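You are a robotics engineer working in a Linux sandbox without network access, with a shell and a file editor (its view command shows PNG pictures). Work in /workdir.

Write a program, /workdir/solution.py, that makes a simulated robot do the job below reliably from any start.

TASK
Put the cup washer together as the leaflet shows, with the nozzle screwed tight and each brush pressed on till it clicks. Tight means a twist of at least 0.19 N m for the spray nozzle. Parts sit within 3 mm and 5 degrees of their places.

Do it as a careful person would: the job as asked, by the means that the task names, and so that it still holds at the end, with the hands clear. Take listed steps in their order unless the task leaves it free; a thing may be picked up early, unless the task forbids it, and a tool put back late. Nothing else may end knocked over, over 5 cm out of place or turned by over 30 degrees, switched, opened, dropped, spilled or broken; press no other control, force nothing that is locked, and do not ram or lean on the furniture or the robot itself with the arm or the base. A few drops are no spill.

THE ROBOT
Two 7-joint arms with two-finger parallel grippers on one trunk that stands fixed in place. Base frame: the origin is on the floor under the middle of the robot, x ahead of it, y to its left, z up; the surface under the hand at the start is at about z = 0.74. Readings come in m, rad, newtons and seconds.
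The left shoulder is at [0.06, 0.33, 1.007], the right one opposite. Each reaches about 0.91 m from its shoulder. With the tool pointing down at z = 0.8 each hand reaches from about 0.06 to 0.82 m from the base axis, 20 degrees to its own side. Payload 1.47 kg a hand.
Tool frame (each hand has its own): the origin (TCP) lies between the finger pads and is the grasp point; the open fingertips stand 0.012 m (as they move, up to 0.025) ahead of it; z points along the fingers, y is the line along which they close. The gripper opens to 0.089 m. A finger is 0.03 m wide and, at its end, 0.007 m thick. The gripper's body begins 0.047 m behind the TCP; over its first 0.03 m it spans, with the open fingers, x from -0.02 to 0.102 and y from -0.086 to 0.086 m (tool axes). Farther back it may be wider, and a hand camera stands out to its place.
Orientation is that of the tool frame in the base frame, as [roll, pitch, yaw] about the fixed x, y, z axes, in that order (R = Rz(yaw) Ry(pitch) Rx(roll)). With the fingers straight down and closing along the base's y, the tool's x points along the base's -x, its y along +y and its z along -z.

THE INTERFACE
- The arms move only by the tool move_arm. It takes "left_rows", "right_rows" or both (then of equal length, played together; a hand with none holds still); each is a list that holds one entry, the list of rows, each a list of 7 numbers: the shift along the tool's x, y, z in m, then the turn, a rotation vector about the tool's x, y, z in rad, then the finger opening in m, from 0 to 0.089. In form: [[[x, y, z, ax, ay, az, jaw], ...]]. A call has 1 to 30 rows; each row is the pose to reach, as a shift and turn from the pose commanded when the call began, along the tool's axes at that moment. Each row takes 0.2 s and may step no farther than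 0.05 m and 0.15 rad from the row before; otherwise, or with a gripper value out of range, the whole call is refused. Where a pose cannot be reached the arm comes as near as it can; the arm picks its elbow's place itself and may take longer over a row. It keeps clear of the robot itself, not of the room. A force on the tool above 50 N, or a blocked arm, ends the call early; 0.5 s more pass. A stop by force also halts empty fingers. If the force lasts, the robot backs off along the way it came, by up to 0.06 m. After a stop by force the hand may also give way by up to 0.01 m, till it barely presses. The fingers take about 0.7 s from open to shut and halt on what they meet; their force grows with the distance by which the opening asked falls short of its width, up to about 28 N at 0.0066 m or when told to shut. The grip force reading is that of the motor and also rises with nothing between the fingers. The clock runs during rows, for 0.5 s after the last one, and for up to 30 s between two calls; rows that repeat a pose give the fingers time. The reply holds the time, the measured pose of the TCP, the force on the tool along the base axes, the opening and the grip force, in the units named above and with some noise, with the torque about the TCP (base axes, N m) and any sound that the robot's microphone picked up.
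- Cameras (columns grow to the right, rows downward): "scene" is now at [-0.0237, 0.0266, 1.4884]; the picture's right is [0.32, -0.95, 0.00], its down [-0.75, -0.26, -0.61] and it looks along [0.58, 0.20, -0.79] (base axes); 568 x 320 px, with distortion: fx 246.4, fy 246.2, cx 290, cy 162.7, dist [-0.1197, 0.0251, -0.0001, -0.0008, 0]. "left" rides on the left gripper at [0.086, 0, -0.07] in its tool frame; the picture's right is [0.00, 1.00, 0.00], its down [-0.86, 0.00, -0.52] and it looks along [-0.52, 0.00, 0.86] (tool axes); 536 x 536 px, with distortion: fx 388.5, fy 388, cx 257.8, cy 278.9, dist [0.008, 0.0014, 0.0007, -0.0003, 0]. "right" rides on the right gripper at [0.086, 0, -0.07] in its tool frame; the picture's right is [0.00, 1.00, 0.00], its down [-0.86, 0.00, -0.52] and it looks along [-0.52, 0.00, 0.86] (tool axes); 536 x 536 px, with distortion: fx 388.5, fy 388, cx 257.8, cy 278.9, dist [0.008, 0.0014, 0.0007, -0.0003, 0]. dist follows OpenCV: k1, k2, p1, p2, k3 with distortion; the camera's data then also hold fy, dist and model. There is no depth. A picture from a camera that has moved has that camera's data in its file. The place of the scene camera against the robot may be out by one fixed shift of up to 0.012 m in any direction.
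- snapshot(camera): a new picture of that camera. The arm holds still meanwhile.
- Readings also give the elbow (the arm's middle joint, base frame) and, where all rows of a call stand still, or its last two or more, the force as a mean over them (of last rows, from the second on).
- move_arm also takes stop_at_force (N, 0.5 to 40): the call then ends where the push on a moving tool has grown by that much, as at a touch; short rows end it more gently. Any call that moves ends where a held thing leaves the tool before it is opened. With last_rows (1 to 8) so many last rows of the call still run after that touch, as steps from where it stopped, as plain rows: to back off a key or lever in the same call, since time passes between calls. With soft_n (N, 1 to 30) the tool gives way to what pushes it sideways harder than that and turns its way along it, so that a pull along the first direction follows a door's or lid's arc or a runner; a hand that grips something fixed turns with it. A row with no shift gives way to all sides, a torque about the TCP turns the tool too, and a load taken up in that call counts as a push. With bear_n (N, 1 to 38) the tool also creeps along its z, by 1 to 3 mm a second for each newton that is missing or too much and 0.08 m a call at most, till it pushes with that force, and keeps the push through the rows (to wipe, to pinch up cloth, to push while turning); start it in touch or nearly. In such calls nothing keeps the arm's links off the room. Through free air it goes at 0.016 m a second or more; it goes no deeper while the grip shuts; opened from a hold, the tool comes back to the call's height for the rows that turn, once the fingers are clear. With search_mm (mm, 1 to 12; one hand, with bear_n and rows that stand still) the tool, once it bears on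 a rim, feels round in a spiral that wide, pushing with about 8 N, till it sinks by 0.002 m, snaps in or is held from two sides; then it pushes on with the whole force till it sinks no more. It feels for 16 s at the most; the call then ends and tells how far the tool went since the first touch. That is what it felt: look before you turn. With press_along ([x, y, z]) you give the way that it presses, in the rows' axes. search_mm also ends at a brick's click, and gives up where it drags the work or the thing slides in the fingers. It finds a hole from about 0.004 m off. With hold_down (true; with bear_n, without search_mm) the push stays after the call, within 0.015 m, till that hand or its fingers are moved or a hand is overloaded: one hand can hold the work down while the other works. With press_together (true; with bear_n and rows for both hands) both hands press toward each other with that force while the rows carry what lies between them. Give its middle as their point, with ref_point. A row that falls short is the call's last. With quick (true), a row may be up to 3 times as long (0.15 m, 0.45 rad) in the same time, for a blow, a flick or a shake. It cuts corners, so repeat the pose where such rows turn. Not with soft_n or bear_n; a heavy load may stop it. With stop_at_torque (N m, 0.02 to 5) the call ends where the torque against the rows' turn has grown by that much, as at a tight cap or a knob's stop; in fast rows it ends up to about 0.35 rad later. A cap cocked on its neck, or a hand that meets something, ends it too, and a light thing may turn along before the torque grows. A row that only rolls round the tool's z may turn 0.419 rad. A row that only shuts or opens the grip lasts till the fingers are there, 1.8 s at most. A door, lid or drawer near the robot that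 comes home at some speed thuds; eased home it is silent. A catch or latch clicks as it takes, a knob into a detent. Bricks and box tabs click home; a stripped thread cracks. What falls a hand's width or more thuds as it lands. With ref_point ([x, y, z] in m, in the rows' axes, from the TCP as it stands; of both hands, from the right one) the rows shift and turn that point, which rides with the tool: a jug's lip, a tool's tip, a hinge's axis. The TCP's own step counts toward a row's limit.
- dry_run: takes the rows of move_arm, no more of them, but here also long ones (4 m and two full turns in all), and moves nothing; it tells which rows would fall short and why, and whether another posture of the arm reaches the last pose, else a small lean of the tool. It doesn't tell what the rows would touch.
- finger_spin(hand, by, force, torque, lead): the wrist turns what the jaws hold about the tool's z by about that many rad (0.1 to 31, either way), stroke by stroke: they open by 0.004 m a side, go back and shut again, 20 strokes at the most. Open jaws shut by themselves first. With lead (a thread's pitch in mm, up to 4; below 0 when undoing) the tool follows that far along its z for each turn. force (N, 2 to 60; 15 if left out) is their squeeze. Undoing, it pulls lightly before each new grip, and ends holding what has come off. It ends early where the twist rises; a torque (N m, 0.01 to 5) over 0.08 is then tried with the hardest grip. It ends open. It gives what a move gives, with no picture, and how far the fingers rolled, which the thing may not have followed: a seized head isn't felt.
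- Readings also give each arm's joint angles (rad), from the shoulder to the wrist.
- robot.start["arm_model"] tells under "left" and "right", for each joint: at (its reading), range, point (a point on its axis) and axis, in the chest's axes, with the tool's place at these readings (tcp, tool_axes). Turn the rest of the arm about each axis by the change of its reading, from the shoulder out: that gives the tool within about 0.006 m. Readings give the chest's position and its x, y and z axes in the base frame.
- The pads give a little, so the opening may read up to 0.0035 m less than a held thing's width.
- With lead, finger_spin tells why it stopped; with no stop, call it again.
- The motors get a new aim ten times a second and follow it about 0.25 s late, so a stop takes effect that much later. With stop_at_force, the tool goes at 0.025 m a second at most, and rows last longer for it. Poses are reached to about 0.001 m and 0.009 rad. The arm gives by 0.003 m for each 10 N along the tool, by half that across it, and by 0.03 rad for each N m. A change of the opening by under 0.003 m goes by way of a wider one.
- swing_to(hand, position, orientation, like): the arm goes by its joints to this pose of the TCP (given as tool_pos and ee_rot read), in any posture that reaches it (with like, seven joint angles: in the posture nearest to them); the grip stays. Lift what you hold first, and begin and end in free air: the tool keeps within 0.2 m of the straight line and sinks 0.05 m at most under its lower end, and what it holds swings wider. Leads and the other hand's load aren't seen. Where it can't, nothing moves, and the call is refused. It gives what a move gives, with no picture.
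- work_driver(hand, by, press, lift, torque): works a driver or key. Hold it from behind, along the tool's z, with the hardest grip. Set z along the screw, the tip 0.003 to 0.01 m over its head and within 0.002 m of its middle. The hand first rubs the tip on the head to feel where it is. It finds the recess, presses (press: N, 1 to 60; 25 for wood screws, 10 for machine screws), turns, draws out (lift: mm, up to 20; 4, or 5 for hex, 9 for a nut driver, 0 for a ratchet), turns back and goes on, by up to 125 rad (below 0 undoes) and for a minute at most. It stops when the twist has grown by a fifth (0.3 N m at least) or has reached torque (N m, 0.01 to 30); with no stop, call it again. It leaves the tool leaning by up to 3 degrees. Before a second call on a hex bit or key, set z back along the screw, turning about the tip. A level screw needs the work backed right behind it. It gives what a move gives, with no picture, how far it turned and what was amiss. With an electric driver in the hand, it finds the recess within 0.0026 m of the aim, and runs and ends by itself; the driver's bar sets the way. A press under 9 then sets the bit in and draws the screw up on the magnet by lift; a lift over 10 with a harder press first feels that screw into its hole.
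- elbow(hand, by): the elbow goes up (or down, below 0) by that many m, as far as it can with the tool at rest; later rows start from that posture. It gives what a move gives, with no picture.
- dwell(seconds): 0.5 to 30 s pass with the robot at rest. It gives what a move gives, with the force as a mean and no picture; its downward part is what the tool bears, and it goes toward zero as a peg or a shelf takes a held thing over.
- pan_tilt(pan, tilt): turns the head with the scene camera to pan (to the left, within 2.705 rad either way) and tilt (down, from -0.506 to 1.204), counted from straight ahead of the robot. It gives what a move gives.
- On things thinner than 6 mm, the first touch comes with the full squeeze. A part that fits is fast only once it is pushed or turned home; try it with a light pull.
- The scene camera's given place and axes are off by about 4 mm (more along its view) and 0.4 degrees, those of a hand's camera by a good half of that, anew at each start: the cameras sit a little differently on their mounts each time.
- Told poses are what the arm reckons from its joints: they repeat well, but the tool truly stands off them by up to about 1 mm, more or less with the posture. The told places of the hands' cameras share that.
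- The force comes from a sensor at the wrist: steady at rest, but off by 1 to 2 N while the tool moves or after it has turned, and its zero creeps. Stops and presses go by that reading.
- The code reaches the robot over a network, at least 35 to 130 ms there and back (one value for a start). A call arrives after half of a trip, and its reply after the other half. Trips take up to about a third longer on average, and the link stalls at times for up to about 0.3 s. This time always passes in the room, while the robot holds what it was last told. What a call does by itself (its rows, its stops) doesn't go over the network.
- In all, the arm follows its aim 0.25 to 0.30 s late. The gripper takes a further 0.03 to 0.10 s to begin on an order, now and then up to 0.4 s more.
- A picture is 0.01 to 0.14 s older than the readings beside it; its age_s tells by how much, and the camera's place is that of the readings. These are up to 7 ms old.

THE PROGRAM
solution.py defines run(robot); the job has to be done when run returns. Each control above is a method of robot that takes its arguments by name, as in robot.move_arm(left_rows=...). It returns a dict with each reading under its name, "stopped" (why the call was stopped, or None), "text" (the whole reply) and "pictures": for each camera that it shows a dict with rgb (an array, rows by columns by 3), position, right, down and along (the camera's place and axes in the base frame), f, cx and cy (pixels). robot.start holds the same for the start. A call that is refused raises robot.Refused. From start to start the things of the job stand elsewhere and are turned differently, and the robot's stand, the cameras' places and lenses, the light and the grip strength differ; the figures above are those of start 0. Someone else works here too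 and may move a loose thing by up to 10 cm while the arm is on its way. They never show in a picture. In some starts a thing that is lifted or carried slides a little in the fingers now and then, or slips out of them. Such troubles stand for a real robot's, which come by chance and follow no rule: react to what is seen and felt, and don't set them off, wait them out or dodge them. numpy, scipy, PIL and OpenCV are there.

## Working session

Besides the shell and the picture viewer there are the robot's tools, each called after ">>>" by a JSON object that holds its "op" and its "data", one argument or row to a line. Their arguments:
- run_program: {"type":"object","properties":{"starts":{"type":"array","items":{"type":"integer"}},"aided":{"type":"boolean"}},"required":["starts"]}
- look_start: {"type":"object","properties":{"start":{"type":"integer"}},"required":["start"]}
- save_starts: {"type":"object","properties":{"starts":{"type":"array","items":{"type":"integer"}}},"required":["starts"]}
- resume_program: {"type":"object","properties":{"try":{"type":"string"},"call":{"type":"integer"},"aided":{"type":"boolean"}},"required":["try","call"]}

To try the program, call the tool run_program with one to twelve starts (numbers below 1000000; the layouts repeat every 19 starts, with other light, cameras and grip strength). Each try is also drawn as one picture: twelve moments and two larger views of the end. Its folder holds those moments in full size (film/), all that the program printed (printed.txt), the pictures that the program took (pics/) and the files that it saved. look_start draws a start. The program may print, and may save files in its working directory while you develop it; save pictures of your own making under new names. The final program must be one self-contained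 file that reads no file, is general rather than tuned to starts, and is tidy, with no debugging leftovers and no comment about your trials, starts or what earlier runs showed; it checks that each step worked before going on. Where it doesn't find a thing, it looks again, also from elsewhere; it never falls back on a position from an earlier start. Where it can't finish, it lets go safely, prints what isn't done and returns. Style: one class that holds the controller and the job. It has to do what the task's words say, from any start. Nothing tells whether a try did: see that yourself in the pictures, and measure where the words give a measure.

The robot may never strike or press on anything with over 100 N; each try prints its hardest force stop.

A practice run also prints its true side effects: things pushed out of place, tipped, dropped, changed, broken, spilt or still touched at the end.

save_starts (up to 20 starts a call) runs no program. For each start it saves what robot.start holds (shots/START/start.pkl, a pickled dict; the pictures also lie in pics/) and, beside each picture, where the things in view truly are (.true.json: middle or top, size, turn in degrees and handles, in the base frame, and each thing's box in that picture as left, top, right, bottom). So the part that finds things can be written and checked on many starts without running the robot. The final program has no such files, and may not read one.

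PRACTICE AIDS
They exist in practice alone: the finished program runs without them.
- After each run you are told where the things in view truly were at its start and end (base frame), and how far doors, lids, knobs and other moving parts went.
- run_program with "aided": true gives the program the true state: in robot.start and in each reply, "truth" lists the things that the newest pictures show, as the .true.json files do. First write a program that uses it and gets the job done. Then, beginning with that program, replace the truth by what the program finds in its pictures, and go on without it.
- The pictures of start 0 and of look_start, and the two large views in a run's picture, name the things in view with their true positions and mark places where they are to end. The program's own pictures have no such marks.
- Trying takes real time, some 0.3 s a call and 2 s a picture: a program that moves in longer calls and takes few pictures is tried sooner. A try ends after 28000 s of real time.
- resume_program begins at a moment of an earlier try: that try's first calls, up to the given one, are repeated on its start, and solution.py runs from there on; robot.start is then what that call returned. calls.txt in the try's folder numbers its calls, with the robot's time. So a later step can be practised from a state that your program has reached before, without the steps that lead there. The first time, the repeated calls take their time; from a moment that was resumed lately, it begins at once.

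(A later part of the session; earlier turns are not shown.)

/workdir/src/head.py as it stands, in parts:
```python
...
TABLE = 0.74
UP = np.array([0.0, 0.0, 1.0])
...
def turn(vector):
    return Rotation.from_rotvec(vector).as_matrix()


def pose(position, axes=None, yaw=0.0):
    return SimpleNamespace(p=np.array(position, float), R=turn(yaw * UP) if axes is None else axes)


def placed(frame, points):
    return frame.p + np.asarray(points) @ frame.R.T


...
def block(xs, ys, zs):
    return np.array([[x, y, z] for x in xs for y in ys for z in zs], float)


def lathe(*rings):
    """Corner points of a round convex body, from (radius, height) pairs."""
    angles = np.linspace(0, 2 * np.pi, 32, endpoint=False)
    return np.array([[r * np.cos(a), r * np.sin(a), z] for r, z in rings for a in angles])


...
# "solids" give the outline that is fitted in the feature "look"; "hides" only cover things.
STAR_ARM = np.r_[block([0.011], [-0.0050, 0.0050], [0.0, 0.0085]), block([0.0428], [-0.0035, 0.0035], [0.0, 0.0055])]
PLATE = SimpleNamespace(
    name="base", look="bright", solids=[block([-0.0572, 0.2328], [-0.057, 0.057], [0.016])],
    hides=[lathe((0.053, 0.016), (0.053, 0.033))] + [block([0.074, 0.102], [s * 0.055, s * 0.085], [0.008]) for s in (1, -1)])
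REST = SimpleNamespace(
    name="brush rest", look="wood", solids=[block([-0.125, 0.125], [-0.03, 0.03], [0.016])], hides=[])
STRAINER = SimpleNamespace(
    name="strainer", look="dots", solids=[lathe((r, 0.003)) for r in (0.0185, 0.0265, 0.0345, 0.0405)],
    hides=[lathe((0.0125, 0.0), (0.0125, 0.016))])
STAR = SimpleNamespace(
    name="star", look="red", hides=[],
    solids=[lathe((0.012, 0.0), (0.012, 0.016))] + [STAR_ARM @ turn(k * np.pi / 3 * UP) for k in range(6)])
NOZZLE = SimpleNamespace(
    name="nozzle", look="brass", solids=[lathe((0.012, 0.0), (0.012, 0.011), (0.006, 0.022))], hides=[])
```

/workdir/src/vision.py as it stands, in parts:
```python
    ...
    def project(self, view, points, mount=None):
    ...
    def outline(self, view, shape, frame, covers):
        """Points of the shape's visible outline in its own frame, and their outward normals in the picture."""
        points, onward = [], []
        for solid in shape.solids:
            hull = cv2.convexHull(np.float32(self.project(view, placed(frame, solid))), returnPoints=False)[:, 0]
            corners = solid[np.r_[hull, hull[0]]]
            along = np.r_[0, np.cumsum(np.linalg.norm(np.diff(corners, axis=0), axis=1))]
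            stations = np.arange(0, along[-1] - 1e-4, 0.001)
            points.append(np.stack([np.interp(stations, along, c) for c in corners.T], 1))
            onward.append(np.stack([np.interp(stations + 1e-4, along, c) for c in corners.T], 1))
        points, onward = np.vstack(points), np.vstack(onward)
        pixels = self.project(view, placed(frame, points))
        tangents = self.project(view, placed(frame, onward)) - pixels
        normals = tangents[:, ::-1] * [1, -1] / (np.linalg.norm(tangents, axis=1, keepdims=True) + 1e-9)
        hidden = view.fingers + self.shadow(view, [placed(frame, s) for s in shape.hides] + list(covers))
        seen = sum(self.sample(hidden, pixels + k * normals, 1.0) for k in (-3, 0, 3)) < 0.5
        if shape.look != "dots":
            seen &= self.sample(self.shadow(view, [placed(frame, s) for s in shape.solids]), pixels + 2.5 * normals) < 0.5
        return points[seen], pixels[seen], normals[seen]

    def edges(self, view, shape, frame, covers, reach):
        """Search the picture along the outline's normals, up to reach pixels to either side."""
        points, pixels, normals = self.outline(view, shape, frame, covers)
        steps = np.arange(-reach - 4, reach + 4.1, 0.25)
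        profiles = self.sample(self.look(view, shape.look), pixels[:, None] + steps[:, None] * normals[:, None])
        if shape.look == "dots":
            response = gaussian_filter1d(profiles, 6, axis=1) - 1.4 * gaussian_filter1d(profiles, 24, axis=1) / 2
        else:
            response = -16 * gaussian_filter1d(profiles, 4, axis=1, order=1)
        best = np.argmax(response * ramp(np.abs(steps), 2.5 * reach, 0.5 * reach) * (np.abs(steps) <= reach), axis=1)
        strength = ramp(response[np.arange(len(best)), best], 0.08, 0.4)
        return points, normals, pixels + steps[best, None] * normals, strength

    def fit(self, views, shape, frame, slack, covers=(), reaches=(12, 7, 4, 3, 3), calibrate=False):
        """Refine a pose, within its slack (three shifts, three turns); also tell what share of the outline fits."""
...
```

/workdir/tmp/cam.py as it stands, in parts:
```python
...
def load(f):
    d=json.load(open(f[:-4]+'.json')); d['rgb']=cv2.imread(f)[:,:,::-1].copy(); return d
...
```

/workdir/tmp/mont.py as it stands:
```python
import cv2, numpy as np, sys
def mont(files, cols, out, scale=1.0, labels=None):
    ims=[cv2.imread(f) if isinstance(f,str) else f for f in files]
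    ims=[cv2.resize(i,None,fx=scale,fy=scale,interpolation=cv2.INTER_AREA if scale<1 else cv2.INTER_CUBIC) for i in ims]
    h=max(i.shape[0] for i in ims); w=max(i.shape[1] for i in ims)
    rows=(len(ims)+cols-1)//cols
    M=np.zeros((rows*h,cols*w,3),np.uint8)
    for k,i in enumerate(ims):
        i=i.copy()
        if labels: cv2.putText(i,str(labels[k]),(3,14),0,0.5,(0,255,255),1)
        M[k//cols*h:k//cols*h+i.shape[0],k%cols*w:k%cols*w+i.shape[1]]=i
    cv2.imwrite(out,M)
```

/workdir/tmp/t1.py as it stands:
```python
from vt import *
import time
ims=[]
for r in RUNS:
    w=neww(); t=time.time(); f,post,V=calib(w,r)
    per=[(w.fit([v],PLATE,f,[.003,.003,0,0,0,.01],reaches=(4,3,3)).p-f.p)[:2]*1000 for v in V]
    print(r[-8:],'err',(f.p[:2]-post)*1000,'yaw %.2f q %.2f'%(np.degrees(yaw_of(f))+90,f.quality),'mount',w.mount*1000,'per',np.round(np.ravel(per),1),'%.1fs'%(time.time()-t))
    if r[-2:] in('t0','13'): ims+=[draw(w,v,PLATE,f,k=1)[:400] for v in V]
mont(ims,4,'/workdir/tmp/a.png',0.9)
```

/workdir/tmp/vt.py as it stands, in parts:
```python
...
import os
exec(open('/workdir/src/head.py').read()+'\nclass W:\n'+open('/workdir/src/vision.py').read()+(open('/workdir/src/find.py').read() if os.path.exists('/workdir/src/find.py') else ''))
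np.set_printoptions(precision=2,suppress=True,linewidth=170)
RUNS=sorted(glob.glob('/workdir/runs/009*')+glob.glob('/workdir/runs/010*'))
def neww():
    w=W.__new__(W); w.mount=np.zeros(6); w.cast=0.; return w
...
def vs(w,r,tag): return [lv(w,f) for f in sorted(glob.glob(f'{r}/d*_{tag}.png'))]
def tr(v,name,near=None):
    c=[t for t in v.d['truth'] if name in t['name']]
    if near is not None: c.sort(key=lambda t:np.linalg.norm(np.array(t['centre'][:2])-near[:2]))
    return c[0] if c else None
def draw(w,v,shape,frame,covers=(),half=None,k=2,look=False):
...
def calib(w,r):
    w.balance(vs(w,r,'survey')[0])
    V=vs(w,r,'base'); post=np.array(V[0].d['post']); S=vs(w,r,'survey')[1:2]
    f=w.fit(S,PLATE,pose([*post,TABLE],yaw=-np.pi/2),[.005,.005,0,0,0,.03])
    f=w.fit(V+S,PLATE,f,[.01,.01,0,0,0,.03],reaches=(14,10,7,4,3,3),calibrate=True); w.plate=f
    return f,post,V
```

```bash
cd /workdir && python3 - <<'EOF'
s=open('src/head.py').read()
a=s.index('PLATE = '); b=s.index('REST = ')
s=s[:a]+'''PLATE = SimpleNamespace(
    name="base", look="bright", sill=0.0134,
    solids=[np.vstack([block([-0.0593 + inset, 0.2357 - inset], [inset - 0.0576, 0.0576 - inset], [z])
                       for inset, z in ((0, 0), (0, 0.0135), (0.0007, 0.0153), (0.0025, 0.016))])],
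    hides=[lathe((0.053, 0.016), (0.053, 0.033))] + [block([0.074, 0.102], [s * 0.055, s * 0.085], [0.008]) for s in (1, -1)])
'''+s[b:]
s=s.replace('look="wood", solids','look="grain", sill=0.0, solids').replace('look="dots", solids','look="dots", sill=0.0, solids').replace('look="red", hides','look="red", sill=0.0, hides').replace('look="brass", solids','look="brass", sill=0.0, solids')
open('src/head.py','w').write(s)
s=open('src/vision.py').read()
s=s.replace("for k in (-3, 0, 3)) < 0.5\n","for k in (-3, 0, 3)) < 0.5\n        seen &= points[:, 2] >= shape.sill\n")
open('src/vision.py','w').write(s)
s=open('tmp/vt.py').read()
s=s.replace("f=w.fit(V+S,PLATE","f=w.fit(V+vs(w,r,'survey')[1:]+vs(w,r,'strainer_done'),PLATE")
s+='''
def calibs():
    if os.path.exists('/workdir/tmp/cal.pkl'): C=pickle.load(open('/workdir/tmp/cal.pkl','rb'))
    else:
        C={}
        for r in RUNS:
            w=neww(); calib(w,r); C[r]=w.__dict__
        pickle.dump(C,open('/workdir/tmp/cal.pkl','wb'))
    for r in RUNS:
        w=neww(); w.__dict__.update(C[r]); yield r,w
'''
open('tmp/vt.py','w').write(s)
EOF
cd tmp && rm -f cal.pkl && cat > t5.py <<'EOF'
from vt import *
name=sys.argv[1]; shape,h={'strainer':(STRAINER,0.008),'star':(STAR,0.008),'nozzle':(NOZZLE,0.011)}[name]
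ims=[]; rng=np.random.default_rng(0)
for r,w in calibs():
    o=[]
    for tag in ('hover','near','grip','lift','over'):
        V=vs(w,r,f'{name}_{tag}')
        if not V or (tag in('grip','lift','over') and V[-1].d['width']<0.01): continue
        v=V[-1]; t=tr(v,name)
        if not t: continue
        P=np.array(t['centre'])-[0,0,h]; f0=pose(P+[*rng.normal(0,0.001,2),0],yaw=np.radians(t['yaw']))
        free=[.004,.004,.002,.03,.03,.1*(name=='star')] if name!='nozzle' else [.004,.004,.001,0,0,0]
        f=w.fit([v],shape,f0,free)
        o.append('%s %s t%.1f q%.2f'%(tag[0],np.round((f.p-P)*1000,1),np.degrees(np.arccos(f.R[2,2])),f.quality))
        if r[-2:] in('t0','13','t2') and tag in('hover','near','lift','over'): ims.append(draw(w,v,shape,f,half=110 if name!='nozzle' else 55,k=2 if name!='nozzle' else 4,look=len(sys.argv)>2))
    print(r[-7:],' | '.join(o))
mont(ims,4,'/workdir/tmp/a.png',1)
EOF
python3 t1.py | cut -c1-100; python3 t5.py strainer
```

```text
9_start3 err [ 0.69 -0.47] yaw -0.12 q 0.98 mount [ 4.11  0.4   0.54  1.27  0.06 -4.27] per [-0.  -0
0_start0 err [0.03 0.87] yaw 0.09 q 0.97 mount [-3.57  0.5   0.59 -2.27 -0.89  3.32] per [ 0.1 -0.2 
_start10 err [0.7  1.68] yaw 0.16 q 0.98 mount [ 1.79 -0.12 -2.04 -0.86 -0.91 -3.04] per [-0.  -0.2 
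_start11 err [-0.1  -0.07] yaw 0.03 q 0.97 mount [ 3.86  0.93 -2.59 -3.35  2.54 -1.38] per [ 0.  -0.
_start12 err [ 0.88 -0.19] yaw -0.05 q 0.97 mount [-1.61 -0.14  1.1  -0.6   2.91  0.62] per [-0.1 -0
_start13 err [ 0.3  -0.33] yaw 0.02 q 0.97 mount [-0.21  2.21  0.65  0.3   1.69 -0.21] per [ 0.1 -0.
0_start2 err [1.24 1.04] yaw -0.03 q 0.98 mount [-2.84  0.27  4.53  0.26 -8.52  3.88] per [ 0.1 -0.2
0_start4 err [ 0.51 -0.16] yaw -0.02 q 0.98 mount [-1.71 -1.68  0.29  0.51 -6.34 -0.34] per [ 0.1 -0
0_start5 err [ 0.89 -0.59] yaw -0.13 q 0.97 mount [-2.06  0.28  0.47  1.55 -0.03  5.34] per [-0.1 -0
0_start6 err [-0.39 -0.18] yaw -0.06 q 0.98 mount [-0.62 -0.27 -3.58  0.01  4.25  3.26] per [-0.  -0
0_start7 err [-0.1   1.96] yaw 0.11 q 0.98 mount [ 0.86 -0.7  -2.81 -2.52 -3.28 -2.62] per [ 0.2  0.
0_start8 err [0.58 0.97] yaw 0.02 q 0.98 mount [ 1.08  0.41 -1.93  1.22 -2.3  -1.6 ] per [ 0.  -0.1 
0_start9 err [ 0.1  -0.44] yaw -0.16 q 0.98 mount [ 0.79  0.83 -1.97 -1.67 -2.04 -4.05] per [ 0.1  0
_start3 h [ 0.4  0.7 -0.4] t0.2 q0.43 | n [ 0.4  1.3 -0.5] t0.1 q0.43 | g [ 0.6  1.3 -0.5] t0.1 q0.42 | l [ 0.5  0.5 -0.3] t0.1 q0.42 | o [0.5 0.8 0.1] t0.1 q0.43
_start0 h [-0.6  0.7  0.2] t0.1 q0.40 | n [-0.5  0.5  0.3] t0.2 q0.41 | g [-0.4  0.7  0.5] t0.1 q0.42 | l [-0.   0.7  0.3] t0.3 q0.42 | o [-0.7  0.4  0.7] t0.3 q0.42
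start10 h [-0.3  1.8 -0.1] t0.2 q0.44 | n [-0.4  1.8  0.2] t0.1 q0.43 | g [0.6 1.6 0.6] t0.3 q0.42 | l [0.2 1.5 0.8] t0.3 q0.45 | o [0.7 1.8 1.1] t0.4 q0.44
start11 h [-0.6 -0.1 -0.2] t0.2 q0.43 | n [-0.7 -0.  -0. ] t0.2 q0.43 | g [-0.6  1.1 -0.3] t0.2 q0.41 | l [-0.4  0.4 -0. ] t0.2 q0.42 | o [-0.9  0.3 -0.5] t0.3 q0.42
start12 h [ 0.   0.6 -0.4] t0.1 q0.42 | n [ 0.3  0.6 -0.1] t0.1 q0.43 | g [0.9 0.8 0.1] t0.2 q0.41
start13 h [ 0.1  0.6 -0.5] t0.3 q0.38 | n [ 0.1  0.5 -0.3] t0.2 q0.38 | g [-0.5  0.7 -0.3] t0.3 q0.38 | l [-0.2 -0.1  0. ] t0.2 q0.38 | o [-0.2  0.2  0. ] t0.2 q0.39
_start2 h [ 1.   1.1 -0.2] t0.1 q0.41 | n [ 1.2  1.3 -0.2] t0.1 q0.42 | g [0.7 1.1 0.4] t0.2 q0.42 | l [1.  1.3 0.4] t0.3 q0.42 | o [ 1.2  1.3 -0.1] t0.3 q0.43
_start4 h [ 0.3  0.5 -0.4] t0.3 q0.41 | n [ 0.3  0.6 -0.2] t0.2 q0.42 | g [-0.   0.7 -0.1] t0.2 q0.40 | l [ 0.1  0.8 -0.1] t0.3 q0.41 | o [-0.2  0.6  0.1] t0.3 q0.41
_start5 h [ 1.   0.8 -0.5] t0.4 q0.43 | n [ 0.9  1.  -0.4] t0.3 q0.43 | g [-0.2  1.1 -0.4] t0.3 q0.41 | l [0.3 0.2 0. ] t0.5 q0.43 | o [ 0.4  0.6 -0. ] t0.5 q0.41
_start6 h [-1.1  0.3 -0.3] t0.4 q0.42 | n [-1.   0.9 -0.2] t0.3 q0.43 | g [-1.1  0.8 -0.1] t0.3 q0.40 | l [-1.3  0.3 -0.5] t0.4 q0.42 | o [-0.5  0.7  0.5] t0.5 q0.41
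_start7 h [-0.5  1.7  0.4] t0.2 q0.41 | n [-0.3  1.9  0.7] t0.1 q0.42 | g [-0.6  2.   0.8] t0.2 q0.42 | l [-0.1  0.9  1.1] t0.2 q0.42 | o [0.  1.7 0.8] t0.2 q0.43
_start8 h [-0.   1.3 -0.1] t0.1 q0.39 | n [0.3 1.3 0.1] t0.0 q0.40 | g [0.  1.4 0.5] t0.1 q0.41 | l [-0.1  0.4  0.3] t0.2 q0.40 | o [0.4 0.3 0.3] t0.1 q0.41
_start9 h [-0.9 -0.1 -0. ] t0.2 q0.43 | n [-1.   0.1  0.1] t0.1 q0.42 | g [-0.7  0.2  0.2] t0.2 q0.39 | l [-0.1 -0.   0.3] t0.2 q0.41 | o [-0.6 -0.1 -0.2] t0.3 q0.41
```

View /workdir/tmp/a.png

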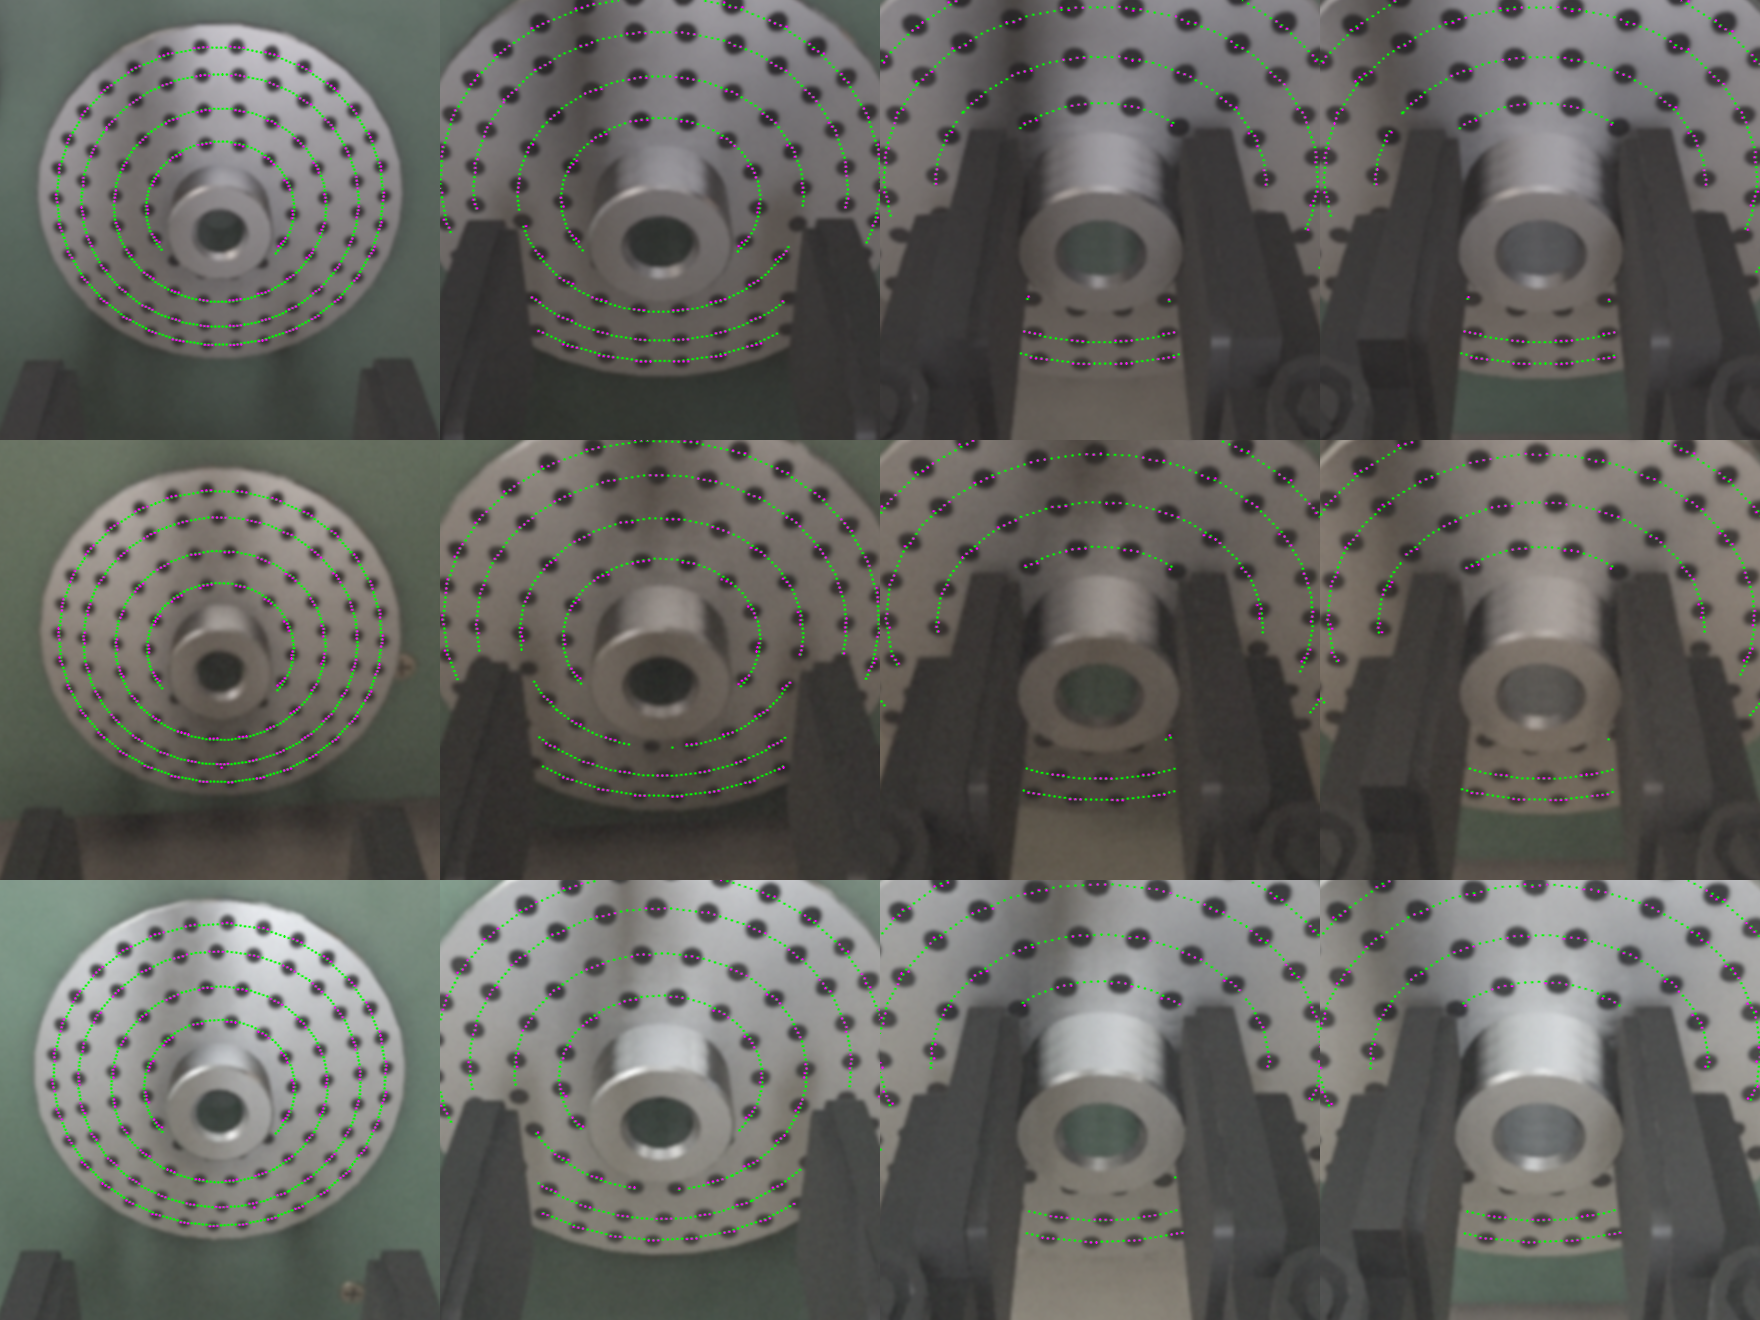

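```bash
cd /workdir/tmp && python3 t5.py star && cp a.png b.png && python3 t5.py nozzle && python3 -c "
from mont import *
mont(['b.png','a.png'],2,'a.png',0.55)"
```

```text
_start3 h [ 0.1 -1.3  2.4] t0.3 q0.99 | n [ 0.4 -1.2  1.6] t0.2 q0.97 | g [ 0.5 -1.   1.1] t0.2 q0.95 | l [ 0.5 -1.   1.2] t0.5 q0.95 | o [-0.2 -1.2  1. ] t0.2 q0.88
_start0 h [-0.  -1.1  4.4] t0.9 q0.98 | n [-0. -1.  3.] t0.4 q0.89 | g [-0.3 -0.9  2.2] t0.2 q0.92 | l [ 0.2 -1.1  2.1] t0.3 q0.84 | o [ 0.4 -1.5  1.6] t0.2 q0.74
start10 h [0.5 0.3 3.8] t0.6 q0.97 | n [0.5 0.3 2.6] t0.3 q0.99 | g [0.7 0.6 1.9] t0.6 q0.98 | l [0.8 0.3 1.6] t0.5 q0.89 | o [-0.3  0.9  1.4] t0.6 q0.85
start11 h [ 0.  -1.3  3.4] t0.7 q0.98 | n [-0.2 -1.5  2.1] t0.3 q0.98 | g [-1.1 -1.4  1.5] t0.6 q0.99 | l [-0.7 -0.9  1.1] t0.5 q0.94 | o [ 0.  -1.8  1.8] t0.5 q0.82
start12 
start13 h [ 0.  -1.5  3.7] t1.1 q0.97 | n [ 0.  -1.2  2.5] t0.6 q0.92 | g [-0.4 -1.   1.7] t0.4 q0.86 | l [-0.3 -1.3  1.3] t0.8 q0.84 | o [ 0.4 -0.9  0.9] t0.2 q0.77
_start2 h [ 1.4 -0.1  3.3] t0.8 q0.97 | n [1.5 0.1 2.1] t0.2 q0.98 | g [0.6 0.1 1.5] t0.3 q0.94 | l [ 0.7 -0.6  0.6] t0.4 q0.93 | o [ 1.  -0.2  1. ] t0.6 q0.79
_start4 h [-0.2 -0.4  3.2] t0.8 q0.97 | n [-0.3 -0.1  2. ] t0.5 q0.93 | g [ 0.3 -0.3  1.7] t0.6 q0.97 | l [-0.  -0.5  1.3] t0.7 q0.89 | o [ 1.1 -1.   0.9] t0.7 q0.78
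_start5 h [ 0.5 -1.4  2.5] t0.7 q0.99 | n [ 0.9 -1.3  1.9] t0.4 q0.98 | g [ 0.  -1.2  1.2] t0.6 q0.98 | l [ 0.  -0.8  0.7] t0.5 q0.94 | o [ 0.3 -0.9  1. ] t0.3 q0.83
_start6 h [-1.  -0.5  2.9] t0.9 q0.98 | n [-0.8 -0.2  2.1] t0.5 q0.98 | g [-0.4 -0.1  1.7] t0.5 q0.94
_start7 h [-0.8 -0.   4.8] t0.9 q0.97 | n [-0.6 -0.1  3.1] t0.4 q0.95 | g [0.2 0.1 2.7] t0.3 q0.84 | l [-0.7  0.2  2.1] t0.4 q0.87 | o [-1.1  0.5  1.4] t0.4 q0.79
_start8 h [-0.  -0.6  3.9] t0.3 q0.97 | n [ 0.2 -0.8  2.7] t0.3 q0.97 | g [-0.2 -0.6  1.9] t0.4 q0.98 | l [0.4 0.3 1.1] t0.8 q0.89 | o [-0.1 -0.7  1.1] t0.3 q0.74
_start9 h [-0.9 -1.7  3.6] t0.8 q0.97 | n [-1.1 -1.6  2.8] t0.4 q0.99 | g [-0.7 -1.3  1.5] t0.4 q0.92 | l [-0.1 -1.4  1.1] t0.6 q0.86 | o [-0.3 -1.1  1.3] t0.6 q0.86
_start3 h [-0.5 -0.8  0.3] t0.0 q0.84 | n [-0.3 -0.3  0.1] t0.0 q0.50 | g [-0.8  0.1 -1. ] t0.0 q0.49 | l [ 0.1 -0.6 -0.6] t0.0 q0.73 | o [ 0.7 -1.  -0.9] t0.0 q0.78
_start0 h [ 0.5 -0.   1. ] t0.0 q0.82 | n [ 0.3 -0.7  1.5] t0.0 q0.71 | g [-0.3 -0.3  0.4] t0.0 q0.77 | l [ 0.4 -0.4  0.9] t0.0 q0.80 | o [-0.  -0.1 -1.1] t0.0 q0.71
start10 h [0.6 2.3 0.8] t0.0 q0.81 | n [0.7 1.9 1. ] t0.0 q0.72 | g [ 1.2  2.5 -0. ] t0.0 q0.75 | l [ 0.8  2.3 -0.2] t0.0 q0.77 | o [1.1 0.9 0.8] t0.0 q0.49
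start11 h [ 0.  -1.7  0.3] tnan q0.75 | n [ 0.1 -0.9  0.5] tnan q0.37 | g [ 0.2 -0.8  0.1] tnan q0.28 | l [ 0.1 -0.4  0.2] tnan q0.66 | o [-0.3 -0.8 -0.4] t0.0 q0.72
start12 
start13 h [ 0.6 -1.4  0.2] t0.0 q0.70 | n [ 0.8 -0.1  0.4] t0.0 q0.44
_start2 h [0.2 0.3 1. ] t0.0 q0.86 | n [0.4 0.5 0.9] t0.0 q0.87 | g [ 0.4 -0.3 -0.4] t0.0 q0.88 | l [-0.1  0.5 -0.9] t0.0 q0.88 | o [ 0.6  0.1 -0.6] t0.0 q0.83
_start4 h [ 0.  -1.4  0. ] t0.0 q0.76 | n [ 0.3 -0.8  0.3] t0.0 q0.51 | g [ 0.5 -0.7 -0.1] t0.0 q0.33 | l [ 0.1 -0.9 -0.5] t0.0 q0.72 | o [ 0.6 -1.4 -0.6] t0.0 q0.75
_start5 h [-2.5 -0.9  0.2] t0.0 q0.66 | n [-1.  -1.2  0.4] t0.0 q0.66 | g [-1.2 -1.5 -0.6] t0.0 q0.50 | l [-1.1 -0.8 -0.7] t0.0 q0.67 | o [ 0.  -0.1 -0.4] t0.0 q0.66
_start6 
_start7 h [-0.  -0.2  0.1] t0.0 q0.79 | n [-0.1  0.1  0.6] t0.0 q0.47 | g [ 0.1 -0.2  0.1] t0.0 q0.38 | l [ 0.6 -0.7 -0.9] t0.0 q0.75 | o [ 0.3 -0.5 -0.3] t0.0 q0.79
_start8 h [ 0.5 -0.8 -0.2] t0.0 q0.75 | n [0.6 0.1 0.4] t0.0 q0.40 | g [0.3 0.6 0.1] t0.0 q0.29 | l [ 0.6 -1.7 -1.6] t0.0 q0.67
_start9 h [-0.9 -1.8  0.3] t0.0 q0.69 | n [-0.9 -1.5  0.3] t0.0 q0.52 | g [-0.4 -1.8 -0.3] t0.0 q0.49 | l [-0.5 -2.1 -0.9] t0.0 q0.73 | o [-0.2 -1.5 -0.3] tnan q0.76/workdir/tmp/t5.py:14: RuntimeWarning: invalid value encountered in arccos
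  o.append('%s %s t%.1f q%.2f'%(tag[0],np.round((f.p-P)*1000,1),np.degrees(np.arccos(f.R[2,2])),f.quality))
```

View /workdir/tmp/a.png

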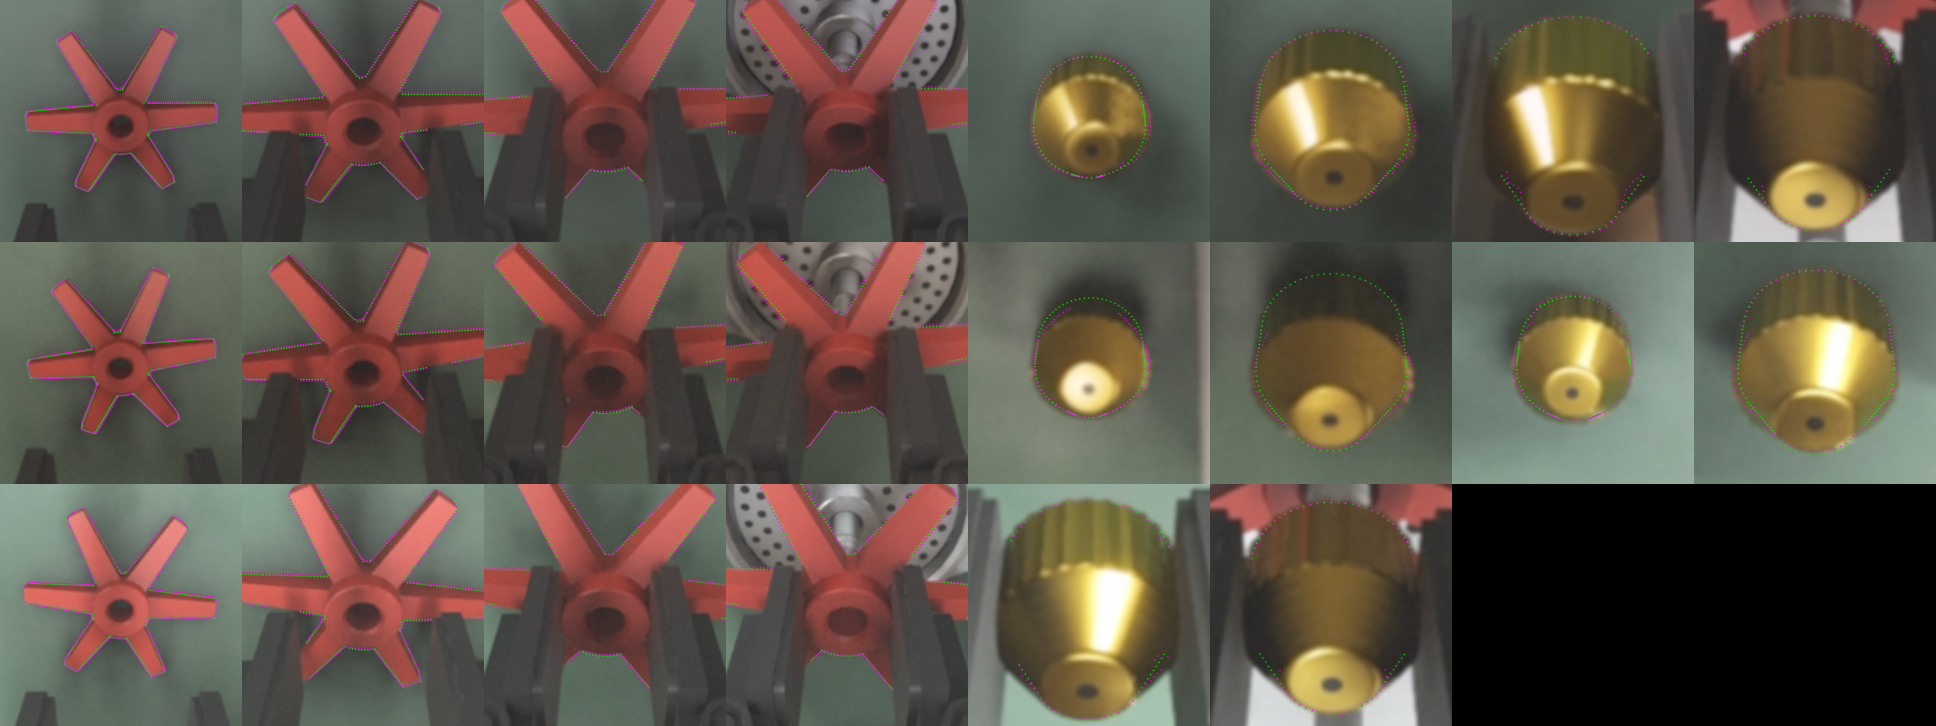

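```bash
cd /workdir/tmp && cat > t6.py <<'EOF'
from vt import *
from scipy.optimize import least_squares
def mk(d):
    w0,w1,h0,h1,L,hub=d[:6]/1000
    arm=np.r_[block([0.011],[-w0,w0],[0,h0]),block([L],[-w1,w1],[0,h1])]
    return SimpleNamespace(look='red',sill=0,hides=[],solids=[lathe((hub,0),(hub,0.016))]+[arm@turn(k*np.pi/3*UP) for k in range(6)])
D=[]
for r,w in calibs():
    for tag in ('hover','near','grip'):
        V=vs(w,r,'star_'+tag)
        if V and tr(V[-1],'star') and r[-2:] in ('t3','t0','11','13','t2','t4','t8','t6'):
            v=V[-1]; t=tr(v,'star'); D.append([w,v,pose([*t['centre'][:2],TABLE],yaw=np.radians(t['yaw']))])
d=np.array([5,3.5,8.5,5.5,42.8,12,0.])
for it in range(4):
    sh=mk(d); M=[]
    for e in D:
        w,v,f=e; e[2]=f=w.fit([v],sh,f,[.003,.003,0,0,0,.1],reaches=(7,4,3))
        pts,n,found,st=w.edges(v,sh,f,(),3); M.append(found[st>0.7])
    def res(d):
        sh=mk(d); out=[]
        for (w,v,f),fd in zip(D,M):
            best=np.full(len(fd),1e9)
            for s in sh.solids:
                h=cv2.convexHull(np.float32(w.project(v,placed(f,s))))[:,0].astype(float); t=np.roll(h,-1,0)-h; t/=np.linalg.norm(t,axis=1)[:,None]+1e-9
                nn=t[:,::-1]*[1,-1]; best=np.minimum(best,((fd[:,None]-h)*nn).sum(2).max(1))
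            out.append(best-d[6])
        return np.concatenate(out)
    s=least_squares(res,d,loss='soft_l1',f_scale=0.5,diff_step=None,x_scale=1,max_nfev=8,jac=lambda d:np.stack([(res(d+0.05*e)-res(d-0.05*e))*10 for e in np.eye(7)],1)); d=s.x; print(d,np.median(np.abs(s.fun)))
EOF
time python3 t6.py
```

```text
[ 4.9   3.4   9.53  6.04 42.98 12.14  0.62] 0.3214147367481983
[ 4.86  3.38  9.96  6.3  42.95 12.24  0.53] 0.2704448330407647
[ 4.82  3.36 10.19  6.42 42.91 12.24  0.51] 0.2854570915503427
[ 4.79  3.34 10.35  6.52 42.89 12.26  0.5 ] 0.29462379826857354
real	0m25.848s
user	0m27.394s
sys	0m0.392s
```

```bash
cd /workdir && python3 - <<'EOF'
s=open('src/head.py').read()
s=s.replace("block([0.011], [-0.0050, 0.0050], [0.0, 0.0085]), block([0.0428], [-0.0035, 0.0035], [0.0, 0.0055])","block([0.011], [-0.0048, 0.0048], [0.0, 0.0102]), block([0.0429], [-0.0034, 0.0034], [0.0, 0.0065])")
s=s.replace("lathe((0.012, 0.0), (0.012, 0.016))] + [STAR","lathe((0.0122, 0.0), (0.0122, 0.016))] + [STAR")
s=s.replace("lathe((0.012, 0.0), (0.012, 0.011), (0.006, 0.022))","lathe((0.0124, 0.0), (0.0124, 0.0115), (0.006, 0.022))")
open('src/head.py','w').write(s)
s=open('src/vision.py').read()
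s=s.replace("        return points, normals, pixels + steps[best, None] * normals, strength","        bleed = 0.5 if shape.look in (\"red\", \"brass\", \"blue\") else 0.0\n        return points, normals, pixels + (steps[best, None] - bleed) * normals, strength")
open('src/vision.py','w').write(s)
EOF
cd tmp && python3 t5.py star | head -5; cat > t7.py <<'EOF'
from vt import *
ims=[]; rng=np.random.default_rng(0)
for r,w in calibs():
    o=[]
    S=vs(w,r,'survey'); B={}
    for v in S:
        for t in v.d['truth']:
            if t['name'].endswith(' brush'): B[tuple(t['centre'])]=t
    B=sorted(B.values(),key=lambda t:-t['centre'][0]); P=np.array([t['centre'][:2] for t in B]); d=P[0]-P[2]
    f0=pose([*P.mean(0),TABLE],yaw=np.arctan2(d[1],d[0]))
    V=[S[2]]+vs(w,r,'tall_hover')[-1:]+vs(w,r,'short_hover')
    for i,v in enumerate(V):
        k=max(i-1,0)
        cov=[np.r_[t['centre'][:2],0]+lathe((0.027,0.756),(0.027,t['foot_top_z'][1])) for t in B[k:]]
        f=w.fit([v],REST,pose(f0.p+[*rng.normal(0,.002,2),0],f0.R),[.005,.005,0,0,0,.03],cov)
        e=placed(f,[0.088*(1-k),0,0])[:2]-P[k]
        o.append('%s q%.2f'%(np.round(e*1000,1),f.quality))
        if r[-2:] in('t0','t5','t2'): ims.append(draw(w,v,REST,f,cov,k=1))
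    print(r[-7:],'plate',np.round((w.plate.p[:2]-S[0].d['post'])*1000,1),'len %.1f'%(np.linalg.norm(d)*500),' | '.join(o))
mont(ims,4,'/workdir/tmp/a.png',0.8)
EOF
python3 t7.py
```

```text
_start3 h [ 0.2 -0.1 -0.8] t0.1 q0.99 | n [ 0.4 -0.1 -0.7] t0.3 q0.99 | g [ 0.6  0.  -0.7] t0.6 q1.00 | l [ 0.6 -0.  -0.4] t0.8 q1.00 | o [ 0.2 -0.4 -0.4] t0.4 q1.00
_start0 h [ 0.  -0.1  1.5] t0.6 q0.99 | n [-0.   0.   0.8] t0.4 q0.99 | g [-0.2 -0.2  0.7] t0.5 q1.00 | l [ 0.2 -0.4  0.9] t0.9 q1.00 | o [ 0.2 -0.8  0.4] t1.3 q0.99
start10 h [0.5 1.4 0.6] t0.6 q0.98 | n [0.5 1.3 0.4] t0.5 q0.99 | g [0.7 1.4 0.4] t0.5 q0.99 | l [0.7 1.1 0.4] t0.5 q1.00 | o [-0.3  1.6  0.1] t0.6 q0.97
start11 h [-0.1 -0.2  0.3] t0.5 q0.98 | n [-0.4 -0.4 -0.1] t0.5 q0.99 | g [-1.1 -0.4 -0.2] t0.7 q1.00 | l [-0.8 -0.  -0.4] t0.8 q0.99 | o [-0.3 -1.1  0.5] t1.2 q0.99
start12 
_start3 plate [ 0.7 -0.5] len 88.0 [-0.6 -0.2] q1.00 | [0.1 0.2] q1.00 | [-0.6 -0.1] q1.00 | [ 1.4 -1.3] q1.00
_start0 plate [0.  0.9] len 88.0 [0.  1.1] q1.00 | [0.5 1. ] q0.98 | [-4.4  1. ] q0.98 | [-2.1  0.8] q0.99
start10 plate [0.7 1.7] len 88.0 [0.7 2.3] q1.00 | [0.8 2.1] q0.99 | [1.  1.5] q1.00 | [1.3 1.4] q1.00
start11 plate [-0.1 -0.1] len 87.9 [-0.5 -0.3] q0.99 | [-0.9 -0.2] q0.99 | [-0.9 -0.5] q1.00 | [-0.8 -0.3] q1.00
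start12 plate [ 0.9 -0.2] len 88.0 [-0.8 -0.1] q1.00
start13 plate [ 0.3 -0.3] len 88.1 [ 0. -1.] q0.99
_start2 plate [1.2 1. ] len 88.1 [-1.1  1. ] q1.00 | [1.2 0.9] q1.00 | [-2.9  1.5] q1.00 | [ 2.4 -0.1] q1.00
_start4 plate [ 0.5 -0.2] len 87.7 [ 0.2 -0.6] q1.00 | [ 0.5 -0.6] q1.00 | [-0.5 -0.8] q1.00 | [-0.  -0.5] q1.00
_start5 plate [ 0.9 -0.6] len 87.7 [ 0.2 -1.7] q1.00 | [ 0.1 -1.3] q0.99 | [-0.7 -1.3] q1.00 | [ 0.  -1.5] q1.00
_start6 plate [-0.4 -0.2] len 87.8 [-1.  -0.1] q1.00
_start7 plate [-0.1  2. ] len 88.1 [-0.5  2.5] q1.00 | [-0.  2.] q0.96 | [-0.3  1. ] q0.99 | [0.2 1.1] q0.99
_start8 plate [0.6 1. ] len 88.0 [-0.   0.4] q1.00
_start9 plate [ 0.1 -0.4] len 88.1 [-1.5 -0.7] q0.99 | [-1.5 -0.7] q0.99 | [-2.3 -0.2] q1.00 | [-1.7 -0.2] q1.00
```

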